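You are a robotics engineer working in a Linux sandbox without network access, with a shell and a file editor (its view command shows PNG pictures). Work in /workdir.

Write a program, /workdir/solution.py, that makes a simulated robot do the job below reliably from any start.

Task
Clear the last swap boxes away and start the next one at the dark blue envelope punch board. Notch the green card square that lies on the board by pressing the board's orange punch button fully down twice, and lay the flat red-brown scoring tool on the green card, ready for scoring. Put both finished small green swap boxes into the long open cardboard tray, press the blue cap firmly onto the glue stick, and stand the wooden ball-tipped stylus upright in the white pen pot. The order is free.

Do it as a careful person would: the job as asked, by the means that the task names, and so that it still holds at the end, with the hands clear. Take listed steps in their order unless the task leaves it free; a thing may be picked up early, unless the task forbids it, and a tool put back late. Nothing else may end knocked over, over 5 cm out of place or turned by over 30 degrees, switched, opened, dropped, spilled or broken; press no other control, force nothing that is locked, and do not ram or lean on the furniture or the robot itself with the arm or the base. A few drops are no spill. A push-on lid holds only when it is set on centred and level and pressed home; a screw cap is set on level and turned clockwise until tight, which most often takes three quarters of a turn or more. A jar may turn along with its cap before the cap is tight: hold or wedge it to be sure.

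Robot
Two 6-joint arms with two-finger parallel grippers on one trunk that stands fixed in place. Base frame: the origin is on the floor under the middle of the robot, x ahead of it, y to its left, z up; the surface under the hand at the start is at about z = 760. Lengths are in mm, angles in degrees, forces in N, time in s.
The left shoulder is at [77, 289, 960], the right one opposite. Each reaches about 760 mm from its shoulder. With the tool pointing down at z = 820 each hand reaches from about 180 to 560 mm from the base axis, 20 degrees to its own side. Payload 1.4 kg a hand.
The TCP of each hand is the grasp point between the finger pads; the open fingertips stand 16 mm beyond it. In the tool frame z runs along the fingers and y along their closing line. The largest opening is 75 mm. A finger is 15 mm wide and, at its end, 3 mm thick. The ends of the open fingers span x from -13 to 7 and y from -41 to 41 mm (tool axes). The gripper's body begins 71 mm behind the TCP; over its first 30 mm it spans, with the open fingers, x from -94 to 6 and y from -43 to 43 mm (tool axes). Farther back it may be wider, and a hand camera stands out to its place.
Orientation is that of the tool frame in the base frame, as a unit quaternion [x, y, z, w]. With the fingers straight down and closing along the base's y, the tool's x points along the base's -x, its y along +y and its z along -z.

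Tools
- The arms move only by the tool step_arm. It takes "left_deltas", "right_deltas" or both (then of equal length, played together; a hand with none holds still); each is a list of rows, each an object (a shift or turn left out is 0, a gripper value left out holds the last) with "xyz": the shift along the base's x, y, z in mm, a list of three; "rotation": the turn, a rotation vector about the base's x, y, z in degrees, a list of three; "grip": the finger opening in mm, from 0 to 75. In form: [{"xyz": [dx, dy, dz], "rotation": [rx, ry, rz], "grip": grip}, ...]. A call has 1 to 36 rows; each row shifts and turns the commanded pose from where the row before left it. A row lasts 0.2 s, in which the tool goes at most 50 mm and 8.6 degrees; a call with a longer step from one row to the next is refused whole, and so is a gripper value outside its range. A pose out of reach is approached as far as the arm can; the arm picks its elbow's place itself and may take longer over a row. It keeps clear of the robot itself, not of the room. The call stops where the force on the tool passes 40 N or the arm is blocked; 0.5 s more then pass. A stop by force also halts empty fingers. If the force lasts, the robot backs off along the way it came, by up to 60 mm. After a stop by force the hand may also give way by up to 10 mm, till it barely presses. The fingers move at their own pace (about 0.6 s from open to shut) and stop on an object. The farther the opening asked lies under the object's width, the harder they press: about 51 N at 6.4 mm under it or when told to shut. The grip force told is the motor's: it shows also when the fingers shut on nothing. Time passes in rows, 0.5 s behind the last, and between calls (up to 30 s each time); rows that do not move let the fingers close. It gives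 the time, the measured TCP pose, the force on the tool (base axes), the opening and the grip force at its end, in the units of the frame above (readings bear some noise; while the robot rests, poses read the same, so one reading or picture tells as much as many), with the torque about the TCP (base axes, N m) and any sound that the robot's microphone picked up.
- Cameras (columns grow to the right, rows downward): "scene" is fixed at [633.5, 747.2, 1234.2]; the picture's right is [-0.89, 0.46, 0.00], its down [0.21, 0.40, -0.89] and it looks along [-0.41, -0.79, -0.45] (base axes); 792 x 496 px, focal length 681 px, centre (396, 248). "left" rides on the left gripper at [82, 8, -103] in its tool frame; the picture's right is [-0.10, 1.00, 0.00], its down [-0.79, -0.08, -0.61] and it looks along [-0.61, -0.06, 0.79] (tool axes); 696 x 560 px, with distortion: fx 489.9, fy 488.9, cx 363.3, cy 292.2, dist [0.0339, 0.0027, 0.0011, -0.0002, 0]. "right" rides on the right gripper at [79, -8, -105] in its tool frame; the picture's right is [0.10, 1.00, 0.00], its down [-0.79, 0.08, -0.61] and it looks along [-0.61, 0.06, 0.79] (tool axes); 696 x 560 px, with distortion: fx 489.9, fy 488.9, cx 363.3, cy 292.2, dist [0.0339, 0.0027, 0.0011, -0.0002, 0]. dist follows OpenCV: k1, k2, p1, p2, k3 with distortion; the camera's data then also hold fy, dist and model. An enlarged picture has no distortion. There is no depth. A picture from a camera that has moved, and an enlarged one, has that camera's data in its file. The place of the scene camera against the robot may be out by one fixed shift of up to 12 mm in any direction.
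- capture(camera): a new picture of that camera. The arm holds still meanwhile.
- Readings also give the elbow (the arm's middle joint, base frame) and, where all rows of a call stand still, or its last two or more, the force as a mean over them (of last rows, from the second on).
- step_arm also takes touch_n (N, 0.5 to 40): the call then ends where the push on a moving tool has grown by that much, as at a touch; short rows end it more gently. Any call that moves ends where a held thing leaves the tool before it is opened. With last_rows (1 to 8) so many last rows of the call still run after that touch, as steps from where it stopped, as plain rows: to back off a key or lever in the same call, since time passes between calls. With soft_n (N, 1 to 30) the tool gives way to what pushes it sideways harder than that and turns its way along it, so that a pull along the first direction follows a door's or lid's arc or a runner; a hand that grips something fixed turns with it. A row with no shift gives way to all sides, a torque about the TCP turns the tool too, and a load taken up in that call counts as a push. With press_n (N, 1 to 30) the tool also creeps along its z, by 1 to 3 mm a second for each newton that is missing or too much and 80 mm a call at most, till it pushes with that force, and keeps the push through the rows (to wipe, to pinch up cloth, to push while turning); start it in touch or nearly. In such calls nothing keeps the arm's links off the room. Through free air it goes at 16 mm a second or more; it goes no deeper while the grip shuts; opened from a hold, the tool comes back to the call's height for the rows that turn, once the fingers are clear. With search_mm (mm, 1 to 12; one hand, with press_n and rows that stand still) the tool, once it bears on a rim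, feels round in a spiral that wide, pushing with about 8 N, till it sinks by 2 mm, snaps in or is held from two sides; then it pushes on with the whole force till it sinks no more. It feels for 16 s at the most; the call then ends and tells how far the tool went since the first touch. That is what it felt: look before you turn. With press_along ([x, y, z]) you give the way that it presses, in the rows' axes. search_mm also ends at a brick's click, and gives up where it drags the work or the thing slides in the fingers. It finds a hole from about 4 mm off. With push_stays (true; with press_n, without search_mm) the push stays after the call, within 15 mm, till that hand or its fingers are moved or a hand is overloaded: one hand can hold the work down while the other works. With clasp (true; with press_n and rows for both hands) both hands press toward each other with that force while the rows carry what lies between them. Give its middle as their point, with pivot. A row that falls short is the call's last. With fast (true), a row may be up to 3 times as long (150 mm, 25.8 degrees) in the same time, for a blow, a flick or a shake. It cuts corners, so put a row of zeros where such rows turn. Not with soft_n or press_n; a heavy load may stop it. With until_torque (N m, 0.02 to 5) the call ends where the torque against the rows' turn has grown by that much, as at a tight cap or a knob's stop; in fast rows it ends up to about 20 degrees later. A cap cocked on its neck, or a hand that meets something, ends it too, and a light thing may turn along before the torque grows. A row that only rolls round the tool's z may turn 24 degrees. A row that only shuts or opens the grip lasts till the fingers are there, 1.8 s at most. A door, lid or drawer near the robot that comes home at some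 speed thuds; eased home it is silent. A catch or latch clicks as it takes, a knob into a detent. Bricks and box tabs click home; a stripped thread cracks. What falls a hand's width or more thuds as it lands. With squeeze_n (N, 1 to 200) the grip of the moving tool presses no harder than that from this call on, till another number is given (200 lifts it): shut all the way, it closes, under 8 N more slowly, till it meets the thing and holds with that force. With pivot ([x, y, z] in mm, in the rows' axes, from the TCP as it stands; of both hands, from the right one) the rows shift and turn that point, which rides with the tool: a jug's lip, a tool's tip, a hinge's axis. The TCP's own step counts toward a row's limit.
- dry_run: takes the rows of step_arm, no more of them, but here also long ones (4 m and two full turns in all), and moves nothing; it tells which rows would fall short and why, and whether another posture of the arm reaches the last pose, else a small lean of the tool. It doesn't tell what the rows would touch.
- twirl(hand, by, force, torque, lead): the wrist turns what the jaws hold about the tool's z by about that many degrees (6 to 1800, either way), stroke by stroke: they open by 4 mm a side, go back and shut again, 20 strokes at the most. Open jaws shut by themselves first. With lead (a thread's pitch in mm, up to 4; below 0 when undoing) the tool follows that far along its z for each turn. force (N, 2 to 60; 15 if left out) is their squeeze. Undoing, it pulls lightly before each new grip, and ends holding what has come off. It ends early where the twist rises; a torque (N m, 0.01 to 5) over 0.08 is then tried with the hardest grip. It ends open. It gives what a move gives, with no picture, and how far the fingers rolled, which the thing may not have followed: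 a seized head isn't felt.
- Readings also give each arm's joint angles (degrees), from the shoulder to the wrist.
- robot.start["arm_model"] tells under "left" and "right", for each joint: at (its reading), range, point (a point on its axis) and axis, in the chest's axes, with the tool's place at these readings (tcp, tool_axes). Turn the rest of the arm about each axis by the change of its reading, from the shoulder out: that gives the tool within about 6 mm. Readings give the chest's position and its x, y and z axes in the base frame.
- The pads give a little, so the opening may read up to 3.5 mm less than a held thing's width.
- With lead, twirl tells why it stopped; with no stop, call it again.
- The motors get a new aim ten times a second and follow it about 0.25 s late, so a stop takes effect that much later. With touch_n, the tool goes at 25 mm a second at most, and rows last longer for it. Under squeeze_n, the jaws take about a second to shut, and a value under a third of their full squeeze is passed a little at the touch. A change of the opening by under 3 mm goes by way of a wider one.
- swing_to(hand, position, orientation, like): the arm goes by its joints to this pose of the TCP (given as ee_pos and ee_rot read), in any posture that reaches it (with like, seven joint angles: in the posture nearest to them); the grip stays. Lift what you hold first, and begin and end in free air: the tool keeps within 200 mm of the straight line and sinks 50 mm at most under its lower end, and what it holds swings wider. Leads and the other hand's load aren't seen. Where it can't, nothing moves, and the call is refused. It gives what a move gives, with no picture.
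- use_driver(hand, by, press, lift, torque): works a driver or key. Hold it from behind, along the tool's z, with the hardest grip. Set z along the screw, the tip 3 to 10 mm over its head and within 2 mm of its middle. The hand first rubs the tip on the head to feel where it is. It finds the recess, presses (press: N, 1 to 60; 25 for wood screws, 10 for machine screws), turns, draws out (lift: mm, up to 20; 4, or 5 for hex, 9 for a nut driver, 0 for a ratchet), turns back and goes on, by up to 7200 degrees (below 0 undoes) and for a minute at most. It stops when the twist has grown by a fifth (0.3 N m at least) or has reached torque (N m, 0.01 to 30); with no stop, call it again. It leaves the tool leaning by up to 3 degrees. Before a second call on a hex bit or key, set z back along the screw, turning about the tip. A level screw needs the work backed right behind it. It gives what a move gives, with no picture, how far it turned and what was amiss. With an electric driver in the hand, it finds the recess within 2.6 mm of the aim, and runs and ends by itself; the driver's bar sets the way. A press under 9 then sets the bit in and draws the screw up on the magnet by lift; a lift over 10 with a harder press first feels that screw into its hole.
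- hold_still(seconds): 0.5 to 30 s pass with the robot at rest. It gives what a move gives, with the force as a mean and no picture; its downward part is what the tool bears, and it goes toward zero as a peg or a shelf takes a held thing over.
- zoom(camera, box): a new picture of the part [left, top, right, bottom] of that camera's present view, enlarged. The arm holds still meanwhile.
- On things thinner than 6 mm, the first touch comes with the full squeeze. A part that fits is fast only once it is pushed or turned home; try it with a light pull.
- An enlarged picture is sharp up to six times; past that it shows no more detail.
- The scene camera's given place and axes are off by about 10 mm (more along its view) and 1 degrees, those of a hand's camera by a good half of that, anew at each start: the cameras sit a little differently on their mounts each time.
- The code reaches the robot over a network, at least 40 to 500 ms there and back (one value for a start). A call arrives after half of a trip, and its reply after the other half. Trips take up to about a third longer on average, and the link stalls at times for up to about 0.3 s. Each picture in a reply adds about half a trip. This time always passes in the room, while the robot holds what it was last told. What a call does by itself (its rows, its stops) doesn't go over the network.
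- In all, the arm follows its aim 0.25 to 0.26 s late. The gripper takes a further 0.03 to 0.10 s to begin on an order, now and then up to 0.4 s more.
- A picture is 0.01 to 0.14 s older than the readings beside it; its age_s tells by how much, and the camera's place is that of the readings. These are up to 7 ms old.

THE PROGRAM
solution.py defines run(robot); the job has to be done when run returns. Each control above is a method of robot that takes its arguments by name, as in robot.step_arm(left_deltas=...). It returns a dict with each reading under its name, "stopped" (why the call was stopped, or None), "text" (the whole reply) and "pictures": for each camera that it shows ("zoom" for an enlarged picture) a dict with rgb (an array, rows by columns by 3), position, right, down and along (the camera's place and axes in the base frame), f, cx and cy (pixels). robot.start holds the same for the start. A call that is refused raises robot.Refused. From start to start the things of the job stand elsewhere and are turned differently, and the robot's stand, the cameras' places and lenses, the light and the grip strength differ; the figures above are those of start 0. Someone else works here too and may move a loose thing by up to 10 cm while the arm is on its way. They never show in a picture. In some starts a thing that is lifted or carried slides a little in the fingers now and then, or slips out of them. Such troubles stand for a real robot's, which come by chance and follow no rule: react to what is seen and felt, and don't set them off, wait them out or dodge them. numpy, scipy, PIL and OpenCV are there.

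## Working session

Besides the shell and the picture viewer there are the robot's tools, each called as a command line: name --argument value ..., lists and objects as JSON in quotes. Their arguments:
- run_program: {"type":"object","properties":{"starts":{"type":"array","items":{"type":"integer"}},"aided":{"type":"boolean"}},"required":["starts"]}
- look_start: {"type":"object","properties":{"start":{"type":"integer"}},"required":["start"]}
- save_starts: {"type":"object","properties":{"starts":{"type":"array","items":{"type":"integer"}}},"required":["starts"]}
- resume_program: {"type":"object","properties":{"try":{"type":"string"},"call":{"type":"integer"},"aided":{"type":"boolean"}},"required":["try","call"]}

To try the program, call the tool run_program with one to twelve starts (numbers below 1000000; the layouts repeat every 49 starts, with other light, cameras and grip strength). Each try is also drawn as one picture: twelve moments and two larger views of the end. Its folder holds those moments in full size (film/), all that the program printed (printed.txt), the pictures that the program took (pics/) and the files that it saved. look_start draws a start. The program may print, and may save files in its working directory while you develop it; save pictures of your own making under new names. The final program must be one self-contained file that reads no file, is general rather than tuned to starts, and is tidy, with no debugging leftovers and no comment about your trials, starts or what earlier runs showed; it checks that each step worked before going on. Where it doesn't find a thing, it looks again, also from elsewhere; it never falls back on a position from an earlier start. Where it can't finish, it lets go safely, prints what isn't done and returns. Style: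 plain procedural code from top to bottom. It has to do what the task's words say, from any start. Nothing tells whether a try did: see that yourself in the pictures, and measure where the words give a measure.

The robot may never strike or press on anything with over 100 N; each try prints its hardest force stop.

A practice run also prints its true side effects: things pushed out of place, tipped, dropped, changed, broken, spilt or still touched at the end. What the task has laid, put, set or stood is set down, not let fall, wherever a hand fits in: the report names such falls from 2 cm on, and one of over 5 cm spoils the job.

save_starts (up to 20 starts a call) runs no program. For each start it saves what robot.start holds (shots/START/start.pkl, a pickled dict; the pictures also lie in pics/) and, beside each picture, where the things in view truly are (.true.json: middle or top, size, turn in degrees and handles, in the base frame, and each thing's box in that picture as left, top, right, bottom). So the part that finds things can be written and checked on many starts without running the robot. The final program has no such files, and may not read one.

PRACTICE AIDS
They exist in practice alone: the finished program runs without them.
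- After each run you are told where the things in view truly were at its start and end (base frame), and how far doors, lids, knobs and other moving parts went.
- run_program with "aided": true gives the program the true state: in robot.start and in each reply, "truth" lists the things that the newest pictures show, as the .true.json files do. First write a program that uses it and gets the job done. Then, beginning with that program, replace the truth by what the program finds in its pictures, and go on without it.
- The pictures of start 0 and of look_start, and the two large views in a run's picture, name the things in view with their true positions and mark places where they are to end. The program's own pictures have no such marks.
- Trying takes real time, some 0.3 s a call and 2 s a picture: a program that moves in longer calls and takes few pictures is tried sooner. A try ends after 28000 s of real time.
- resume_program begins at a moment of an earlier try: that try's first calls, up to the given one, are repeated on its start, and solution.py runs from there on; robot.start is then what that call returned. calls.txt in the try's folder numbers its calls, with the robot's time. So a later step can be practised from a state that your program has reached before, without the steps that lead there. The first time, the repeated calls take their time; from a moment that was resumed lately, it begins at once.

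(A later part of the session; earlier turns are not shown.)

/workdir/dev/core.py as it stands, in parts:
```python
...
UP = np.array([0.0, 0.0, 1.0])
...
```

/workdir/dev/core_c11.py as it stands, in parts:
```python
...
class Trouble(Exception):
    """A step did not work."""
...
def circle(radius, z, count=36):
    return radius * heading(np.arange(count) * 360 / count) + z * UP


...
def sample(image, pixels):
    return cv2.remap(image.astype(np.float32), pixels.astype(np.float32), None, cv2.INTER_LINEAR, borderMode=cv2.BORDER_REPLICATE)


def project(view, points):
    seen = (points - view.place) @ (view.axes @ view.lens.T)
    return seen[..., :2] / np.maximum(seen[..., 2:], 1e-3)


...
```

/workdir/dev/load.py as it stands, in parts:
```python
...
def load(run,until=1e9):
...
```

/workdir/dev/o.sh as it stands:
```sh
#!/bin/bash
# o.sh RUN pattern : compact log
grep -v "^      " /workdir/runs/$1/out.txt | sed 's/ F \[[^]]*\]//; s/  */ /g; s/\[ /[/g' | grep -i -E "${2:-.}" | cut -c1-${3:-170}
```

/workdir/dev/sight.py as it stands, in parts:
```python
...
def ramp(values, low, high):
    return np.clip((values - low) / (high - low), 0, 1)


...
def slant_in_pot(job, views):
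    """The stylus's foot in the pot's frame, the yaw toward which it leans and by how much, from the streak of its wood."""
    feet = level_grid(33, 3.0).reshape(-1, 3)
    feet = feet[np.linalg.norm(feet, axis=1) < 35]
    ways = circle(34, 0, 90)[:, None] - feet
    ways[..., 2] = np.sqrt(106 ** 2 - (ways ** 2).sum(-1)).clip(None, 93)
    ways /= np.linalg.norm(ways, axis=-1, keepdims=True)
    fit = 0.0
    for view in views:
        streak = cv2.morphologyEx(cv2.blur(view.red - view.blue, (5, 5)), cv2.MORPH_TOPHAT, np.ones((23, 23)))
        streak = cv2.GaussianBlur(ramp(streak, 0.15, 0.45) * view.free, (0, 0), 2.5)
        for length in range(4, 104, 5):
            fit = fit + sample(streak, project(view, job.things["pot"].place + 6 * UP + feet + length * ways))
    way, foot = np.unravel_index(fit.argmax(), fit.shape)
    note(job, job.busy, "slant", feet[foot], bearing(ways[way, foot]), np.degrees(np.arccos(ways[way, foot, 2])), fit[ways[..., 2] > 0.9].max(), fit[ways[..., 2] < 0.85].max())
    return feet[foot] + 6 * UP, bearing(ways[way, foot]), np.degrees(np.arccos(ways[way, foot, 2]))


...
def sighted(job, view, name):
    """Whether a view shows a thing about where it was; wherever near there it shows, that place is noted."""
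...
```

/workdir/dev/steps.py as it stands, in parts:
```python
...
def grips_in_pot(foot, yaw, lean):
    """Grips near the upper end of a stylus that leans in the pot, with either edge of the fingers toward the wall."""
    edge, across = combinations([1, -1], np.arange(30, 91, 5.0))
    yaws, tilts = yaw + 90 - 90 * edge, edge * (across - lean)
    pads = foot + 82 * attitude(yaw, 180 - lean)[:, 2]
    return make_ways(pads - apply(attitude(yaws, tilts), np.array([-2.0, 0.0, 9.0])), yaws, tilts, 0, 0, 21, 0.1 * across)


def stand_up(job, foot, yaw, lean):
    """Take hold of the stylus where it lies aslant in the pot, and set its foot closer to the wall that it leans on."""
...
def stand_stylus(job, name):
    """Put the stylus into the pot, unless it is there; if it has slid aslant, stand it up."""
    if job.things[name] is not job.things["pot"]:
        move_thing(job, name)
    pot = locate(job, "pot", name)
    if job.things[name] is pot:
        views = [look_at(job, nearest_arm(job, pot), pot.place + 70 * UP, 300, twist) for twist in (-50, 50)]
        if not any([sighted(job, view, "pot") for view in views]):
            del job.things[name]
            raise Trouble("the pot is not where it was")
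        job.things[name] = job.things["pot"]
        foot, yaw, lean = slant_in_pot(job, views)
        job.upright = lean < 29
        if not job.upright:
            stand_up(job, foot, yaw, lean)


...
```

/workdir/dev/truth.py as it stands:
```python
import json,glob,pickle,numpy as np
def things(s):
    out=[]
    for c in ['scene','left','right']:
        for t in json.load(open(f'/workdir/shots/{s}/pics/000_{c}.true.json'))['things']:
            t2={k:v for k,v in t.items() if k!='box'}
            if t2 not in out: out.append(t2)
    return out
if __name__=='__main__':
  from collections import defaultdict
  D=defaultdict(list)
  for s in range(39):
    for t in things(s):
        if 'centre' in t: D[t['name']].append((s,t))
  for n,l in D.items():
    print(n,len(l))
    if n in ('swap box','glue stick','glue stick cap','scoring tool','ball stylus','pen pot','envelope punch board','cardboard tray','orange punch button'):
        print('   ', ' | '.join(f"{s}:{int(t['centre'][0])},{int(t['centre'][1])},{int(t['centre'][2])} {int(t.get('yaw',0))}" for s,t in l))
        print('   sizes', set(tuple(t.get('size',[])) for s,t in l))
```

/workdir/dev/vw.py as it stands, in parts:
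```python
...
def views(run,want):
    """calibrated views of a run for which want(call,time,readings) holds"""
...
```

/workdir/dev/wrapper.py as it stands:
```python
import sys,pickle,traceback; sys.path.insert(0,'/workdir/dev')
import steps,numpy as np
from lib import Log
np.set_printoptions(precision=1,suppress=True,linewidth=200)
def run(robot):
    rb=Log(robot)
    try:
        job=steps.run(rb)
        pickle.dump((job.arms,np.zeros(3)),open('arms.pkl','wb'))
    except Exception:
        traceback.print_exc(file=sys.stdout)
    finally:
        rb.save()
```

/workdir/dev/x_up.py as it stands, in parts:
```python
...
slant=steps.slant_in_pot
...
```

run_program --starts '[46,39,42,43]' --aided true

```text
start 46: the program ran to its end; ended at 238 s after 128 calls; force stops 0; side effects: none; picture: runs/064_start46/film.png
truly, at the start (base frame, mm): orange punch button middle [349.0, 50.0, 787.0], slid to -0.0 (shut 0.0, open 8.0); swap box middle [499.0, 215.0, 773.0], turned -90.0 degrees; cardboard tray top [328.0, 409.0, 764.0], turned -109.0 degrees; swap box middle [499.0, 125.0, 773.0], turned -90.0 degrees; glue stick middle [499.0, 15.0, 804.0], turned -90.0 degrees; scoring tool middle [265.0, -213.0, 763.0], turned -5.0 degrees; card square middle [285.0, 50.0, 768.0]; ball stylus middle [283.0, -301.0, 764.0], turned -131.0 degrees; pen pot top [390.0, -145.0, 764.0], turned -90.0 degrees; pen pot middle [390.0, -145.0, 809.0], turned -90.0 degrees; envelope punch board middle [291.0, 49.0, 771.0], turned -90.0 degrees; glue stick cap middle [500.0, -70.0, 778.0], turned -90.0 degrees; circle punch lever middle [497.0, -276.0, 802.0], turned to -0.0 degrees (shut 0.0, open 7.0); circle punch middle [503.0, -275.0, 775.0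], turned -86.0 degrees; cardboard tray middle [328.0, 409.0, 774.0], turned -109.0 degrees; grid paper pad middle [599.0, 35.0, 762.0], turned -86.0 degrees
truly, at the end (base frame, mm): orange punch button middle [349.0, 50.0, 787.0], slid to -0.0 (shut 0.0, open 8.0); swap box middle [499.0, 215.0, 773.0], turned -90.0 degrees; cardboard tray top [328.0, 409.0, 764.0], turned -109.0 degrees; swap box middle [499.0, 125.0, 773.0], turned -90.0 degrees; glue stick middle [499.0, 15.0, 804.0], turned -90.0 degrees; scoring tool middle [265.0, -213.0, 763.0], turned -5.0 degrees; card square middle [285.0, 50.0, 768.0]; ball stylus middle [408.0, -141.0, 814.0], turned 179.0 degrees; pen pot top [393.0, -142.0, 764.0], turned -89.0 degrees; pen pot middle [393.0, -142.0, 809.0], turned -89.0 degrees; circle punch lever middle [497.0, -276.0, 802.0], turned to -0.0 degrees (shut 0.0, open 7.0); glue stick cap middle [500.0, -70.0, 778.0], turned -90.0 degrees; circle punch middle [503.0, -275.0, 775.0], turned -86.0 degrees; cardboard tray middle [328.0, 409.0, 774.0], turned -109.0 degrees; heart punch lever middle [504.0, -385.0, 803.0], turned to -0.0 degrees (shut 0.0, open 7.0); envelope punch board middle [291.0, 49.0, 771.0], turned -90.0 degrees
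truly, parts that move: orange punch button slides from 0 (shut) to 8 (open) mm: -0 at the start, -0 to -0 on the way, -0 at the end; circle punch lever turns from 0 (shut) to 7 (open) degrees: -0 at the start, -0 to -0 on the way, -0 at the end; flower embosser lever turns from 0 (shut) to 7 (open) degrees: -0 at the start, -0 to -0 on the way, -0 at the end; heart punch lever turns from 0 (shut) to 7 (open) degrees: -0 at the start, -0 to -0 on the way, -0 at the end; kitchen scale tare button slides from 0 (shut) to 2 (open) mm: -0 at the start, -0 to -0 on the way, -0 at the end
cal [286.3  47.1  -0.3 104.4] 0.6 [0.8 0.9 0.9] [9, 9]
cal [286.4  47.1  -0.3 104.4] 0.62 [0.8 0.9 0.9] [9, 9]
X slant [-24.   3.   6.] -5 33 centre err [ 7.  -4.7  5.3] true lean 37 yaw 175.0 pot err [ 2. -3.]
X slant [0. 0. 6.] -4 20 centre err [ 4.7 -3.8  1.8] true lean 17 yaw 179.0 pot err [ 1.5 -1.5]

start 39: the program ran to its end; ended at 228 s after 131 calls; force stops 0; side effects: none; picture: runs/064_start39/film.png
truly, at the start (base frame, mm): orange punch button middle [449.0, 100.0, 787.0], slid to -0.0 (shut 0.0, open 8.0); swap box middle [599.0, 265.0, 773.0], turned -90.0 degrees; cardboard tray top [343.0, 373.0, 764.0], turned 166.0 degrees; swap box middle [599.0, 175.0, 773.0], turned -90.0 degrees; glue stick middle [599.0, 65.0, 804.0], turned -90.0 degrees; scoring tool middle [379.0, -162.0, 763.0], turned -50.0 degrees; card square middle [385.0, 100.0, 768.0]; ball stylus middle [417.0, -293.0, 764.0], turned 102.0 degrees; pen pot top [490.0, -95.0, 764.0], turned -90.0 degrees; envelope punch board middle [391.0, 99.0, 771.0], turned -90.0 degrees; cardboard tray middle [343.0, 373.0, 774.0], turned 166.0 degrees; pen pot middle [490.0,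 -95.0, 809.0], turned -90.0 degrees; glue stick cap middle [600.0, -20.0, 778.0], turned -90.0 degrees; card square middle [604.0, 436.0, 763.0]; grid paper pad middle [699.0, 85.0, 762.0], turned -86.0 degrees; circle punch lever middle [597.0, -226.0, 802.0], turned to -0.0 degrees (shut 0.0, open 7.0)
truly, at the end (base frame, mm): orange punch button middle [449.0, 100.0, 787.0], slid to -0.0 (shut 0.0, open 8.0); swap box middle [599.0, 265.0, 773.0], turned -90.0 degrees; cardboard tray top [343.0, 373.0, 764.0], turned 166.0 degrees; swap box middle [599.0, 175.0, 773.0], turned -90.0 degrees; glue stick middle [599.0, 65.0, 804.0], turned -90.0 degrees; scoring tool middle [379.0, -162.0, 763.0], turned -50.0 degrees; card square middle [385.0, 100.0, 768.0]; ball stylus middle [515.0, -82.0, 816.0], turned -155.0 degrees; pen pot top [497.0, -90.0, 764.0], turned -92.0 degrees; pen pot middle [497.0, -90.0, 809.0], turned -92.0 degrees; circle punch lever middle [597.0, -226.0, 802.0], turned to -0.0 degrees (shut 0.0, open 7.0); glue stick cap middle [600.0, -20.0, 778.0], turned -90.0 degrees; circle punch middle [603.0, -225.0, 775.0], turned -86.0 degrees; heart punch lever middle [604.0, -335.0, 803.0], turned to -0.0 degrees (shut 0.0, open 7.0); cardboard tray middle [343.0, 373.0, 774.0], turned 166.0 degrees; heart punch middle [608.0, -335.0, 775.0], turned -95.0 degrees
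truly, parts that move: orange punch button slides from 0 (shut) to 8 (open) mm: -0 at the start, -0 to -0 on the way, -0 at the end; circle punch lever turns from 0 (shut) to 7 (open) degrees: -0 at the start, -0 to -0 on the way, -0 at the end; heart punch lever turns from 0 (shut) to 7 (open) degrees: -0 at the start, -0 to -0 on the way, -0 at the end; flower embosser lever turns from 0 (shut) to 7 (open) degrees: -0 at the start, -0 to -0 on the way, -0 at the end; kitchen scale tare button slides from 0 (shut) to 2 (open) mm: -0 at the start, -0 to -0 on the way, -0 at the end
cal [386.4  98.3   0.2 104.2] 0.65 [1.3 1.3 1.6] [9, 9]
cal [386.4  98.3   0.2 104.2] 0.64 [1.3 1.3 1.6] [9, 9]
X slant [-24.  -9.   6.] 23 34 centre err [ 5.5 -2.6  3.8] true lean -40 yaw -157.0 pot err [ 1. -2.]
X slant [9. 3. 6.] 26 15 centre err [ 4.7 -2.   1.2] true lean -17 yaw -155.0 pot err [ 1.5 -3. ]

start 42: the program ran to its end; ended at 280 s after 170 calls; force stops 0; side effects: none; picture: runs/064_start42/film.png
truly, at the start (base frame, mm): orange punch button middle [399.0, 50.0, 787.0], slid to -0.0 (shut 0.0, open 8.0); swap box middle [549.0, 215.0, 773.0], turned -90.0 degrees; cardboard tray top [328.0, 398.0, 764.0], turned -33.0 degrees; swap box middle [549.0, 125.0, 773.0], turned -90.0 degrees; glue stick middle [549.0, 15.0, 804.0], turned -90.0 degrees; scoring tool middle [246.0, -183.0, 763.0], turned -120.0 degrees; card square middle [335.0, 50.0, 768.0]; ball stylus middle [383.0, -259.0, 764.0], turned -148.0 degrees; pen pot top [440.0, -145.0, 764.0], turned -90.0 degrees; pen pot middle [440.0, -145.0, 809.0], turned -90.0 degrees; envelope punch board middle [341.0, 49.0, 771.0], turned -90.0 degrees; circle punch lever middle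 [547.0, -276.0, 802.0], turned to -0.0 degrees (shut 0.0, open 7.0); glue stick cap middle [550.0, -70.0, 778.0], turned -90.0 degrees; cardboard tray middle [328.0, 398.0, 774.0], turned -33.0 degrees; circle punch middle [553.0, -275.0, 775.0], turned -86.0 degrees; heart punch lever middle [554.0, -385.0, 803.0], turned to -0.0 degrees (shut 0.0, open 7.0)
truly, at the end (base frame, mm): orange punch button middle [399.0, 50.0, 787.0], slid to -0.0 (shut 0.0, open 8.0); swap box middle [549.0, 215.0, 773.0], turned -90.0 degrees; cardboard tray top [328.0, 398.0, 764.0], turned -33.0 degrees; swap box middle [549.0, 125.0, 773.0], turned -90.0 degrees; glue stick middle [549.0, 15.0, 804.0], turned -90.0 degrees; scoring tool middle [246.0, -183.0, 763.0], turned -120.0 degrees; card square middle [335.0, 50.0, 768.0]; ball stylus middle [463.0, -133.0, 816.0], turned 27.0 degrees; pen pot top [443.0, -143.0, 764.0], turned -89.0 degrees; pen pot middle [443.0, -143.0, 809.0], turned -89.0 degrees; circle punch lever middle [547.0, -276.0, 802.0], turned to -0.0 degrees (shut 0.0, open 7.0); glue stick cap middle [550.0, -70.0, 778.0], turned -90.0 degrees; circle punch middle [553.0, -275.0, 775.0], turned -86.0 degrees; cardboard tray middle [328.0, 398.0, 774.0], turned -33.0 degrees; heart punch lever middle [554.0, -385.0, 803.0], turned to -0.0 degrees (shut 0.0, open 7.0); envelope punch board middle [341.0, 49.0, 771.0], turned -90.0 degrees
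truly, parts that move: orange punch button slides from 0 (shut) to 8 (open) mm: -0 at the start, -0 to -0 on the way, -0 at the end; circle punch lever turns from 0 (shut) to 7 (open) degrees: -0 at the start, -0 to -0 on the way, -0 at the end; heart punch lever turns from 0 (shut) to 7 (open) degrees: -0 at the start, -0 to -0 on the way, -0 at the end; flower embosser lever turns from 0 (shut) to 7 (open) degrees: -0 at the start, -0 to -0 on the way, -0 at the end; kitchen scale tare button slides from 0 (shut) to 2 (open) mm: -0 at the start, -0 to -0 on the way, -0 at the end
cal [334.7  53.9  -0.  104.7] 0.59 [0.8 1.  1.1] [9, 9]
cal [334.7  53.9  -0.  104.7] 0.59 [0.8 1.  1.1] [9, 9]
stand stylus: stopped in row 5 (right hand): the held thing left the tool; the commanded pose is now the measured one
X slant [-24.  -9.   6.] 25 34 centre err [4.  4.  2.9] true lean -40 yaw 25.0 pot err [0.  3.5]
X slant [6. 0. 6.] 34 17 centre err [0.1 2.2 0.6] true lean -18 yaw 27.0 pot err [1.  3.5]

start 43: the program ran to its end; ended at 170 s after 99 calls; force stops 0; side effects: none; picture: runs/064_start43/film.png
truly, at the start (base frame, mm): orange punch button middle [449.0, 0.0, 787.0], slid to -0.0 (shut 0.0, open 8.0); swap box middle [599.0, 165.0, 773.0], turned -90.0 degrees; cardboard tray top [407.0, 352.0, 764.0], turned 64.0 degrees; swap box middle [599.0, 75.0, 773.0], turned -90.0 degrees; glue stick middle [599.0, -35.0, 804.0], turned -90.0 degrees; scoring tool middle [294.0, -202.0, 763.0], turned 10.0 degrees; card square middle [385.0, 0.0, 768.0]; ball stylus middle [396.0, -260.0, 764.0], turned -122.0 degrees; pen pot top [490.0, -195.0, 764.0], turned -90.0 degrees; pen pot middle [490.0, -195.0, 809.0], turned -90.0 degrees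; envelope punch board middle [391.0, -1.0, 771.0], turned -90.0 degrees; glue stick cap middle [600.0, -120.0, 778.0], turned -90.0 degrees; circle punch lever middle [597.0, -326.0, 802.0], turned to -0.0 degrees (shut 0.0, open 7.0); circle punch middle [604.0, -325.0, 775.0], turned -86.0 degrees; heart punch lever middle [604.0, -434.0, 803.0], turned to -0.0 degrees (shut 0.0, open 7.0); heart punch middle [609.0, -435.0, 775.0], turned -95.0 degrees
truly, at the end (base frame, mm): orange punch button middle [449.0, 0.0, 787.0], slid to -0.0 (shut 0.0, open 8.0); swap box middle [599.0, 165.0, 773.0], turned -90.0 degrees; cardboard tray top [407.0, 352.0, 764.0], turned 64.0 degrees; swap box middle [599.0, 75.0, 773.0], turned -90.0 degrees; glue stick middle [599.0, -35.0, 804.0], turned -90.0 degrees; scoring tool middle [294.0, -202.0, 763.0], turned 10.0 degrees; card square middle [385.0, 0.0, 768.0]; ball stylus middle [508.0, -190.0, 816.0], turned 23.0 degrees; pen pot top [490.0, -195.0, 764.0], turned -90.0 degrees; pen pot middle [490.0, -195.0, 809.0], turned -90.0 degrees; circle punch lever middle [597.0, -326.0, 802.0], turned to -0.0 degrees (shut 0.0, open 7.0); circle punch middle [604.0, -325.0, 775.0], turned -86.0 degrees; glue stick cap middle [600.0, -120.0, 778.0], turned -90.0 degrees; envelope punch board middle [391.0, -1.0, 771.0], turned -90.0 degrees; cardboard tray middle [407.0, 352.0, 774.0], turned 64.0 degrees; grid paper pad middle [699.0, -15.0, 762.0], turned -86.0 degrees
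truly, parts that move: orange punch button slides from 0 (shut) to 8 (open) mm: -0 at the start, -0 to -0 on the way, -0 at the end; circle punch lever turns from 0 (shut) to 7 (open) degrees: -0 at the start, -0 to -0 on the way, -0 at the end; heart punch lever turns from 0 (shut) to 7 (open) degrees: -0 at the start, -0 to -0 on the way, -0 at the end; kitchen scale tare button slides from 0 (shut) to 2 (open) mm: -0 at the start, -0 to -0 on the way, -0 at the end; green ink pad lid turns from 0 (shut) to 180 (open) degrees: -0 at the start, -0 to -0 on the way, -0 at the end; flower embosser lever turns from 0 (shut) to 7 (open) degrees: -0 at the start, -0 to -0 on the way, -0 at the end
cal [388.5  -2.6   0.  104.4] 0.65 [1.  1.1 1.1] [9, 9]
cal [388.8  -2.6  -0.  104.4] 0.63 [1.  1.  1.1] [9, 9]
X slant [ 3. -3.  6.] 23 19 centre err [ 5.5 -4.3  0.1] true lean 20 yaw 23.0 pot err [ 4.5 -3. ]
```

```bash
cd /workdir; for s in 46 39 42 43; do echo == $s; bash dev/o.sh 064_start$s "slant|in pot|stood|TROUBLE|sighted pot|down" 190; done
```

```text
== 46
165 r sighted pot [392.5 -148. 760. ] [1.5 1. 0. ] 0 0.36 [361.7 -270.3 1038.7] o 7.5 
176 r down 0.42358834021422354 [-35. 0. 17.8 180. -6.3 0. 0. 23. 0. ] [394.3 -146.8 854.2] o 7.5 
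194 r sighted pot [390.5 -148.5 760. ] [-2. -0.5 0. ] 0 0.42 [386.3 -166.1 975.3] o 75.1 
194 r sighted pot [391. -147. 760.] [0.5 1.5 0. ] 0 0.46 [386.3 -166.1 975.3] o 75.1 
194 r slant [-24. 3. 0.] -5.298926947490141 33.28017054714951 26.194633 30.193243 [386.3 -166.1 975.3] o 75.1 
214 r in pot [[13.8 -0.5 80.6 -5.3 36.7 0. 0. 21. 7. ]
226 r stood [3. 2.2 3.4] [410.4 -146.3 850.9] o 7.3 
238 r sighted pot [395. -146. 760.] [4. 1. 0.] 0 0.38 [384.3 -166.1 977.2] o 75.1 
238 r sighted pot [394.5 -143.5 760. ] [-0.5 2.5 0. ] 0 0.43 [384.3 -166.1 977.2] o 75.1 
238 r slant [0. 0. 0.] -4.0000000000000195 20.081977484180747 31.206865 18.357536 [384.3 -166.1 977.2] o 75.1 
== 39
158 r sighted pot [491.5 -96.5 760. ] [0. 1.5 0. ] 0 0.33 [431.5 -231.7 1026. ] o 7.3 
171 r down -1.6999481718942206 [-36.1 0. 20.7 180. -17.6 0. 0. 23. 0. ] [490.8 -96.7 854. ] o 7.3 
186 r sighted pot [493.5 -98. 760. ] [2. -1.5 0. ] 0 0.37 [473.3 -137. 967.2] o 75.2 
186 r sighted pot [494. -96. 760.] [0.5 2. 0. ] 0 0.41 [473.3 -137. 967.2] o 75.2 
186 r slant [-24. -9. 0.] 22.519734094736652 34.21619236805943 22.234379 23.289259 [473.3 -137. 967.2] o 75.2 
205 r in pot [[12.2 6. 79.9 22.5 35.8 0. 0. 21. 7. ]
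217 r stood [4.8 1.9 5. ] [514. -87.8 852.5] o 6.8 
228 r sighted pot [498. -95. 760.] [4. 1. 0.] 0 0.36 [476. -136.5 970.4] o 74.8 
228 r sighted pot [498.5 -93. 760. ] [0.5 2. 0. ] 0 0.38 [476. -136.5 970.4] o 74.8 
228 r slant [9. 3. 0.] 26.14542540492095 14.801985349144243 29.82648 21.750837 [476. -136.5 970.4] o 74.8 
== 42
139 r TROUBLE stand_stylus ['stylus'] stopped in row 5 (right hand): the held thing left the tool; the commanded pose is now the measured one [359.7 -271.4 834.2] o 0.0 stopped in row 5 (rig
213 r sighted pot [440. -142. 760.] [0. 0.5 0. ] 0 0.37 [407.6 -260. 1041. ] o 6.1 
223 r down 2.8718794794115183 [29. 0. 19.4 0. -17. 0. 0. 23. 0. ] [438.2 -142.1 851.4] o 6.0 
238 r sighted pot [439.5 -142.5 760. ] [-0.5 -0.5 0. ] 0 0.41 [432.8 -161.8 975.5] o 74.6 
238 r sighted pot [440. -141.5 760. ] [0.5 1. 0. ] 0 0.42 [432.8 -161.8 975.5] o 74.6 
238 r slant [-24. -9. 0.] 24.801038392043058 34.15287770378084 23.836706 27.110685 [432.8 -161.8 975.5] o 74.6 
257 r in pot [[11.5 7.4 80. 24.8 35.8 0. 0. 21. 7. ]
268 r stood [2.3 0.6 2.8] [457.2 -134. 850.4] o 6.0 
280 r sighted pot [443. -141. 760.] [3. 0.5 0. ] 0 0.40 [432.4 -159.4 977.4] o 74.5 
280 r sighted pot [444. -139.5 760. ] [1. 1.5 0. ] 0 0.42 [432.4 -159.4 977.4] o 74.5 
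280 r slant [6. 0. 0.] 33.60502765643174 17.229171513129373 30.118595 17.520111 [432.4 -159.4 977.4] o 74.5 
== 43
145 r sighted pot [493.5 -198.5 760. ] [-1. 0. 0.] 0 0.31 [406.8 -317.1 1022.5] o 6.2 
155 r down 1.2076890288591358 [29.8 0. 19.9 0. -17.6 0. 0. 23. 0. ] [493.4 -198.8 850.2] o 6.2 
169 r sighted pot [495. -199.5 760. ] [1.5 -1. 0. ] 0 0.41 [459.2 -247.1 994.4] o 74.5 
169 r sighted pot [494.5 -198. 760. ] [-0.5 1.5 0. ] 0 0.42 [459.2 -247.1 994.4] o 74.5 
169 r slant [3. -3. 0.] 22.62610814224549 19.07457802163573 26.44346 22.453955 [459.2 -247.1 994.4] o 74.5 
```

```bash
cd /workdir; ulimit -v 3400000; cat > dev/t_sl0.py <<'E'
from vw import *
C=[(46,194,(391,-147),40,-5),(46,238,(394.5,-143.5),17,-1),(39,186,(494,-96),40,23),(39,228,(498.5,-93),17,25),(42,238,(440,-141.5),40,25),(42,280,(444,-139.5),18,27),(43,169,(494.5,-198),20,23)]
D=[]
for s,t,p,lean,yaw in C:
    V=views('064_start%d'%s,lambda i,tt,r:t-8<tt<t+1)[-2:]
    D.append((V,np.array([*p,760.]),lean,yaw))
pickle.dump(D,open('/workdir/ds/slant.pk','wb'))
rows=[]
for k in (0,1):
    a=[];b=[]
    for V,p,lean,yaw in D:
        v=V[k]; c=project(v,p+55*UP).astype(int); im=v.rgb.copy()
        st=cv2.morphologyEx(cv2.blur(v.red-v.blue,(5,5)),cv2.MORPH_TOPHAT,np.ones((23,23))); st=cv2.GaussianBlur(ramp(st,.15,.45)*v.free,(0,0),2.5)
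        for z in (6,98):
            for q in project(v,p+circle(34,z)): cv2.circle(im,tuple(q.astype(int).tolist()),1,(255,0,0),-1)
        f=lambda x:x[c[1]-100:c[1]+100,c[0]-100:c[0]+100]
        a.append(f(im)); b.append(np.dstack([f(st*255).astype(np.uint8)]*3))
    rows+=[np.hstack(a),np.hstack(b)]
cv2.imwrite('/workdir/view/slant.png',np.vstack(rows)[...,::-1])
E
cd dev; timeout 200 python t_sl0.py
```

```text
(no output)
```

View /workdir/view/slant.png

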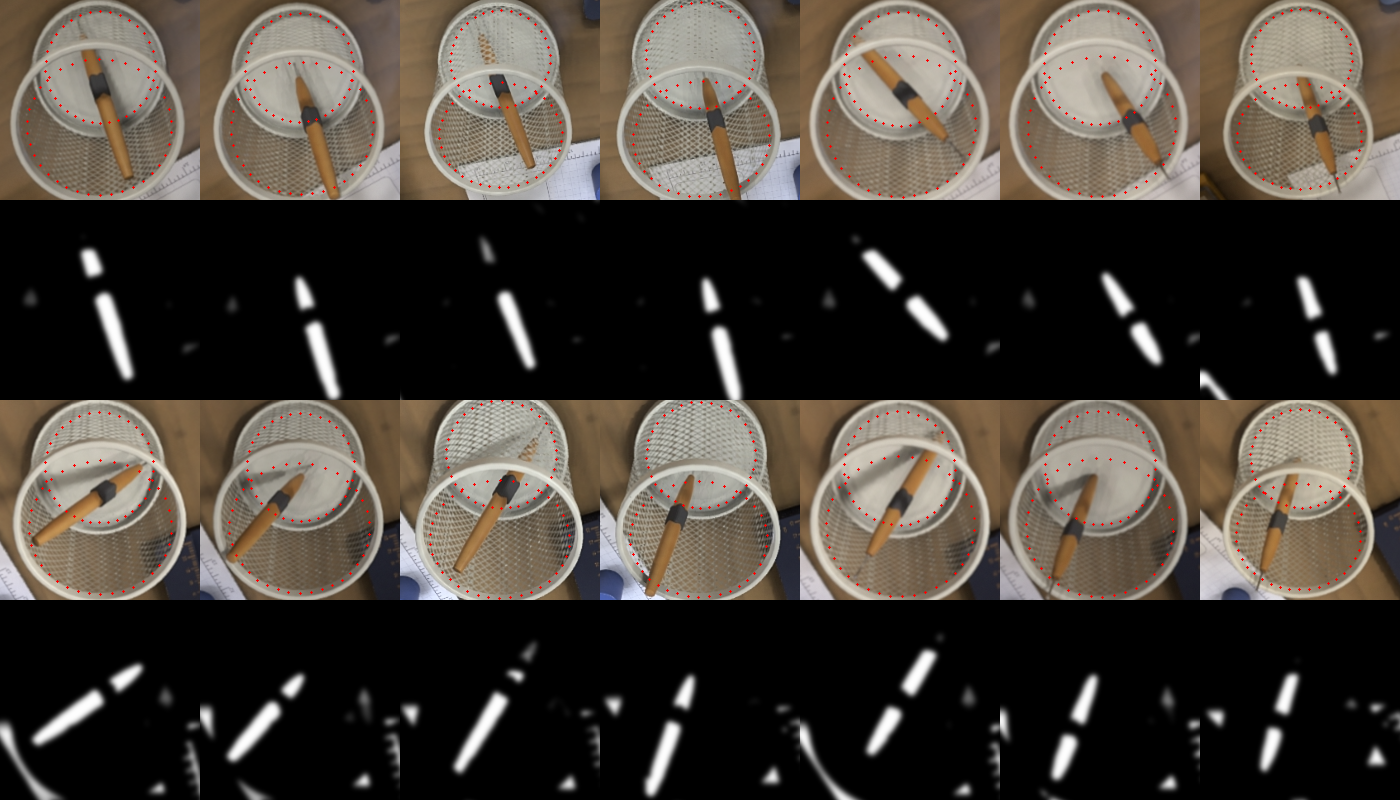

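```bash
cd /workdir; python - <<'E'
s=open('dev/sight.py').read()
a=s.index('    fit = 0.0\n    for view in views:\n        streak'); b=s.index('    way, foot = np.unravel_index')
s=s[:a]+'''    along, shown = np.arange(-58, 59, 4), 0.0
    wood = np.interp(along, [-56, -52, -6, -2, 6, 10, 34, 40], [-1, 1, 1, -2, -2, 1, 1, -1])
    for view in views:
        streak = cv2.morphologyEx(cv2.blur(view.red - view.blue, (5, 5)), cv2.MORPH_TOPHAT, np.ones((23, 23)))
        streak = cv2.GaussianBlur(ramp(streak, 0.15, 0.45) * view.free, (0, 0), 3.5)
        shown = shown + np.stack([sample(streak, project(view, job.things["pot"].place + 6 * UP + feet + (53 + x) * ways)) for x in along], -1)
    fit = np.maximum(shown @ wood, shown @ wood[::-1])
'''+s[b:]
s=s.replace('''and by how much, from the streak of its wood."""''','''and by how much.

    Its wood shows as a streak, with a gap at the grey band and none at the metal tip, whichever end is down.
    """''').replace("with a gap at the grey band and none at the metal tip, whichever end is down","save at the grey band and the metal tip; either end may be down")
open('dev/sight.py','w').write(s)
E
cat > dev/t_sl.py <<'E'
from vw import *
import sight,time
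sight.note=lambda job,arm,*m: print(*[('%.1f'%x if isinstance(x,(float,np.floating)) else x) for x in m],end=' | ')
for V,p,lean,yaw in pickle.load(open('/workdir/ds/slant.pk','rb')):
    t=time.time()
    for d in ([0,0,0],[4,2,0],[-4,-2,0]):
        slant_in_pot(SimpleNamespace(things={'pot':SimpleNamespace(place=p+d)},busy=None),V)
    print('TRUE',lean,yaw,'%.1f'%(time.time()-t))
E
cd dev; python t_sl.py
```

```text
slant [-33.   3.   0.] -4.6 39.3 14.8 26.6 | slant [-33.   0.   0.] -4.1 39.1 15.0 18.7 | slant [-33.   3.   0.] -2.6 39.3 15.0 28.6 | TRUE 40 -5 0.2
slant [-9.  0.  0.] -3.2 24.8 29.1 15.3 | slant [-15.  -3.   0.] 0.7 27.7 20.3 21.2 | slant [-3.  0.  0.] 0.0 21.7 28.3 12.8 | TRUE 17 -1 0.2
slant [-33.  -9.   0.] 19.6 39.9 14.3 21.1 | slant [-30. -18.   0.] 29.5 40.6 12.5 14.1 | slant [-33.  -9.   0.] 19.6 39.9 15.1 22.6 | TRUE 40 23 0.2
slant [ 0. -3.  0.] 28.4 20.8 30.2 13.1 | slant [-6. -6.  0.] 28.1 24.3 28.3 14.5 | slant [6. 0. 0.] 28.9 17.1 29.6 12.1 | TRUE 17 25 0.2
slant [-30. -12.   0.] 25.0 38.7 15.0 26.3 | slant [-33.  -9.   0.] 19.6 39.9 15.5 20.5 | slant [-24.  -9.   0.] 24.8 34.2 15.2 26.3 | TRUE 40 25 0.2
slant [3. 0. 0.] 30.6 18.6 27.5 12.1 | slant [-3. -3.  0.] 29.9 22.3 26.6 13.7 | slant [9. 3. 0.] 31.7 14.9 26.9 12.0 | TRUE 18 27 0.2
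slant [ 3. -3.  0.] 22.6 19.1 25.7 12.6 | slant [-6. -6.  0.] 21.7 24.1 24.8 12.0 | slant [9. 0. 0.] 26.9 15.5 26.1 12.8 | TRUE 20 23 0.2
```

```bash
cd /workdir; python - <<'E'
s=open('dev/sight.py').read(); t=open('dev/steps.py').read()
def rep(x,a,b):
    assert x.count(a)==1,a
    return x.replace(a,b)
s=rep(s,'ways = circle(34, 0, 90)[:, None] - feet','ways = np.vstack([circle(30, 0, 90), circle(34, 0, 90)])[:, None] - feet')
s=rep(s,'''    way, foot = np.unravel_index''','''    if fit.max() < 10:
        return None
    way, foot = np.unravel_index''')
s=rep(s,'toward which it leans and by how much.','toward which it leans and by how much; or None.')
t=rep(t,'''        if not any([sighted(job, view, "pot") for view in views]):
            del job.things[name]
            raise Trouble("the pot is not where it was")
        job.things[name] = job.things["pot"]
        foot, yaw, lean = slant_in_pot(job, views)
        job.upright = lean < 29
        if not job.upright:
            stand_up(job, foot, yaw, lean)
''','''        slant = slant_in_pot(job, views) if sum(sighted(job, view, "pot") for view in views) else None
        if not slant:
            del job.things[name]
            raise Trouble("the stylus does not show in the pot")
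        job.things[name], job.upright = job.things["pot"], slant[2] < 30
        if not job.upright:
            stand_up(job, *slant)
''')
t=rep(t,'np.arange(30, 91, 5.0)','np.arange(15, 91, 5.0)')
open('dev/sight.py','w').write(s); open('dev/steps.py','w').write(t)
E
cd dev; python t_sl.py | sed 's/slant \[[^]]*\]//g'; sed -i "s/30+5\*i/(15+5*(i%16))*(1-2*(i>15))/" t_up.py; python t_up.py 0 5 15 30; cp wrapper.py ../solution.py
```

```text
 -4.6 36.6 15.1 26.8 |  -3.8 36.4 15.5 21.3 |  -2.6 39.3 15.0 28.6 | TRUE 40 -5 0.4
 -3.2 24.8 29.1 15.3 |  -1.5 25.7 29.6 21.2 |  0.0 21.7 28.3 12.8 | TRUE 17 -1 0.4
 19.6 39.9 15.0 21.1 |  29.6 37.8 14.4 16.5 |  19.6 39.9 15.1 22.6 | TRUE 40 23 0.4
 28.4 20.8 30.2 13.1 |  24.5 21.5 29.8 14.5 |  28.9 17.1 29.6 12.1 | TRUE 17 25 0.4
 25.0 38.7 15.4 26.3 |  24.8 35.9 16.0 23.6 |  24.8 34.2 18.3 26.3 | TRUE 40 25 0.4
 30.6 18.6 27.5 13.9 |  24.0 17.9 27.3 13.7 |  31.7 14.9 26.9 12.9 | TRUE 18 27 0.4
 23.6 16.9 26.0 12.6 |  24.1 20.6 25.9 12.0 |  26.9 15.5 26.1 12.8 | TRUE 20 23 0.4
0 [ 440. -195.  760.] [0, 0] -180:l15(-inf) -150:l15(-inf) -120:l15(-inf) -90:r60(8) -60:r70(9) -30:r-45(10) 0:r-45(13) 30:r-45(12) 60:r-45(9) 90:r70(9) 120:r70(9) 150:l15(-inf) 
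5 [490. -95. 760.] [0, 0] -180:l15(-inf) -150:l15(-inf) -120:l15(-inf) -90:l15(-inf) -60:r70(7) -30:l-55(9) 0:r-45(12) 30:r-55(15) 60:r-45(11) 90:r70(7) 120:l15(-inf) 150:l15(-inf) 
15 [ 490. -145.  760.] [0, 0] -180:l15(-inf) -150:l15(-inf) -120:l15(-inf) -90:l15(-inf) -60:r70(8) -30:r-45(10) 0:r-45(13) 30:r-45(14) 60:r-45(10) 90:r70(7) 120:l15(-inf) 150:l15(-inf) 
30 [ 400. -156.  760.] [0, 0] -180:l15(-inf) -150:l15(-inf) -120:l15(-inf) -90:l-55(8) -60:l-55(14) -30:l-55(12) 0:r-45(11) 30:r-45(13) 60:r-45(10) 90:r70(9) 120:r70(10) 150:l15(-inf) 
```

```bash
cd /workdir; sed -i 's/np.arange(15, 91, 5.0)/np.arange(30, 91, 5.0)/' dev/steps.py; cp dev/wrapper.py solution.py
```

```text
(no output)
```

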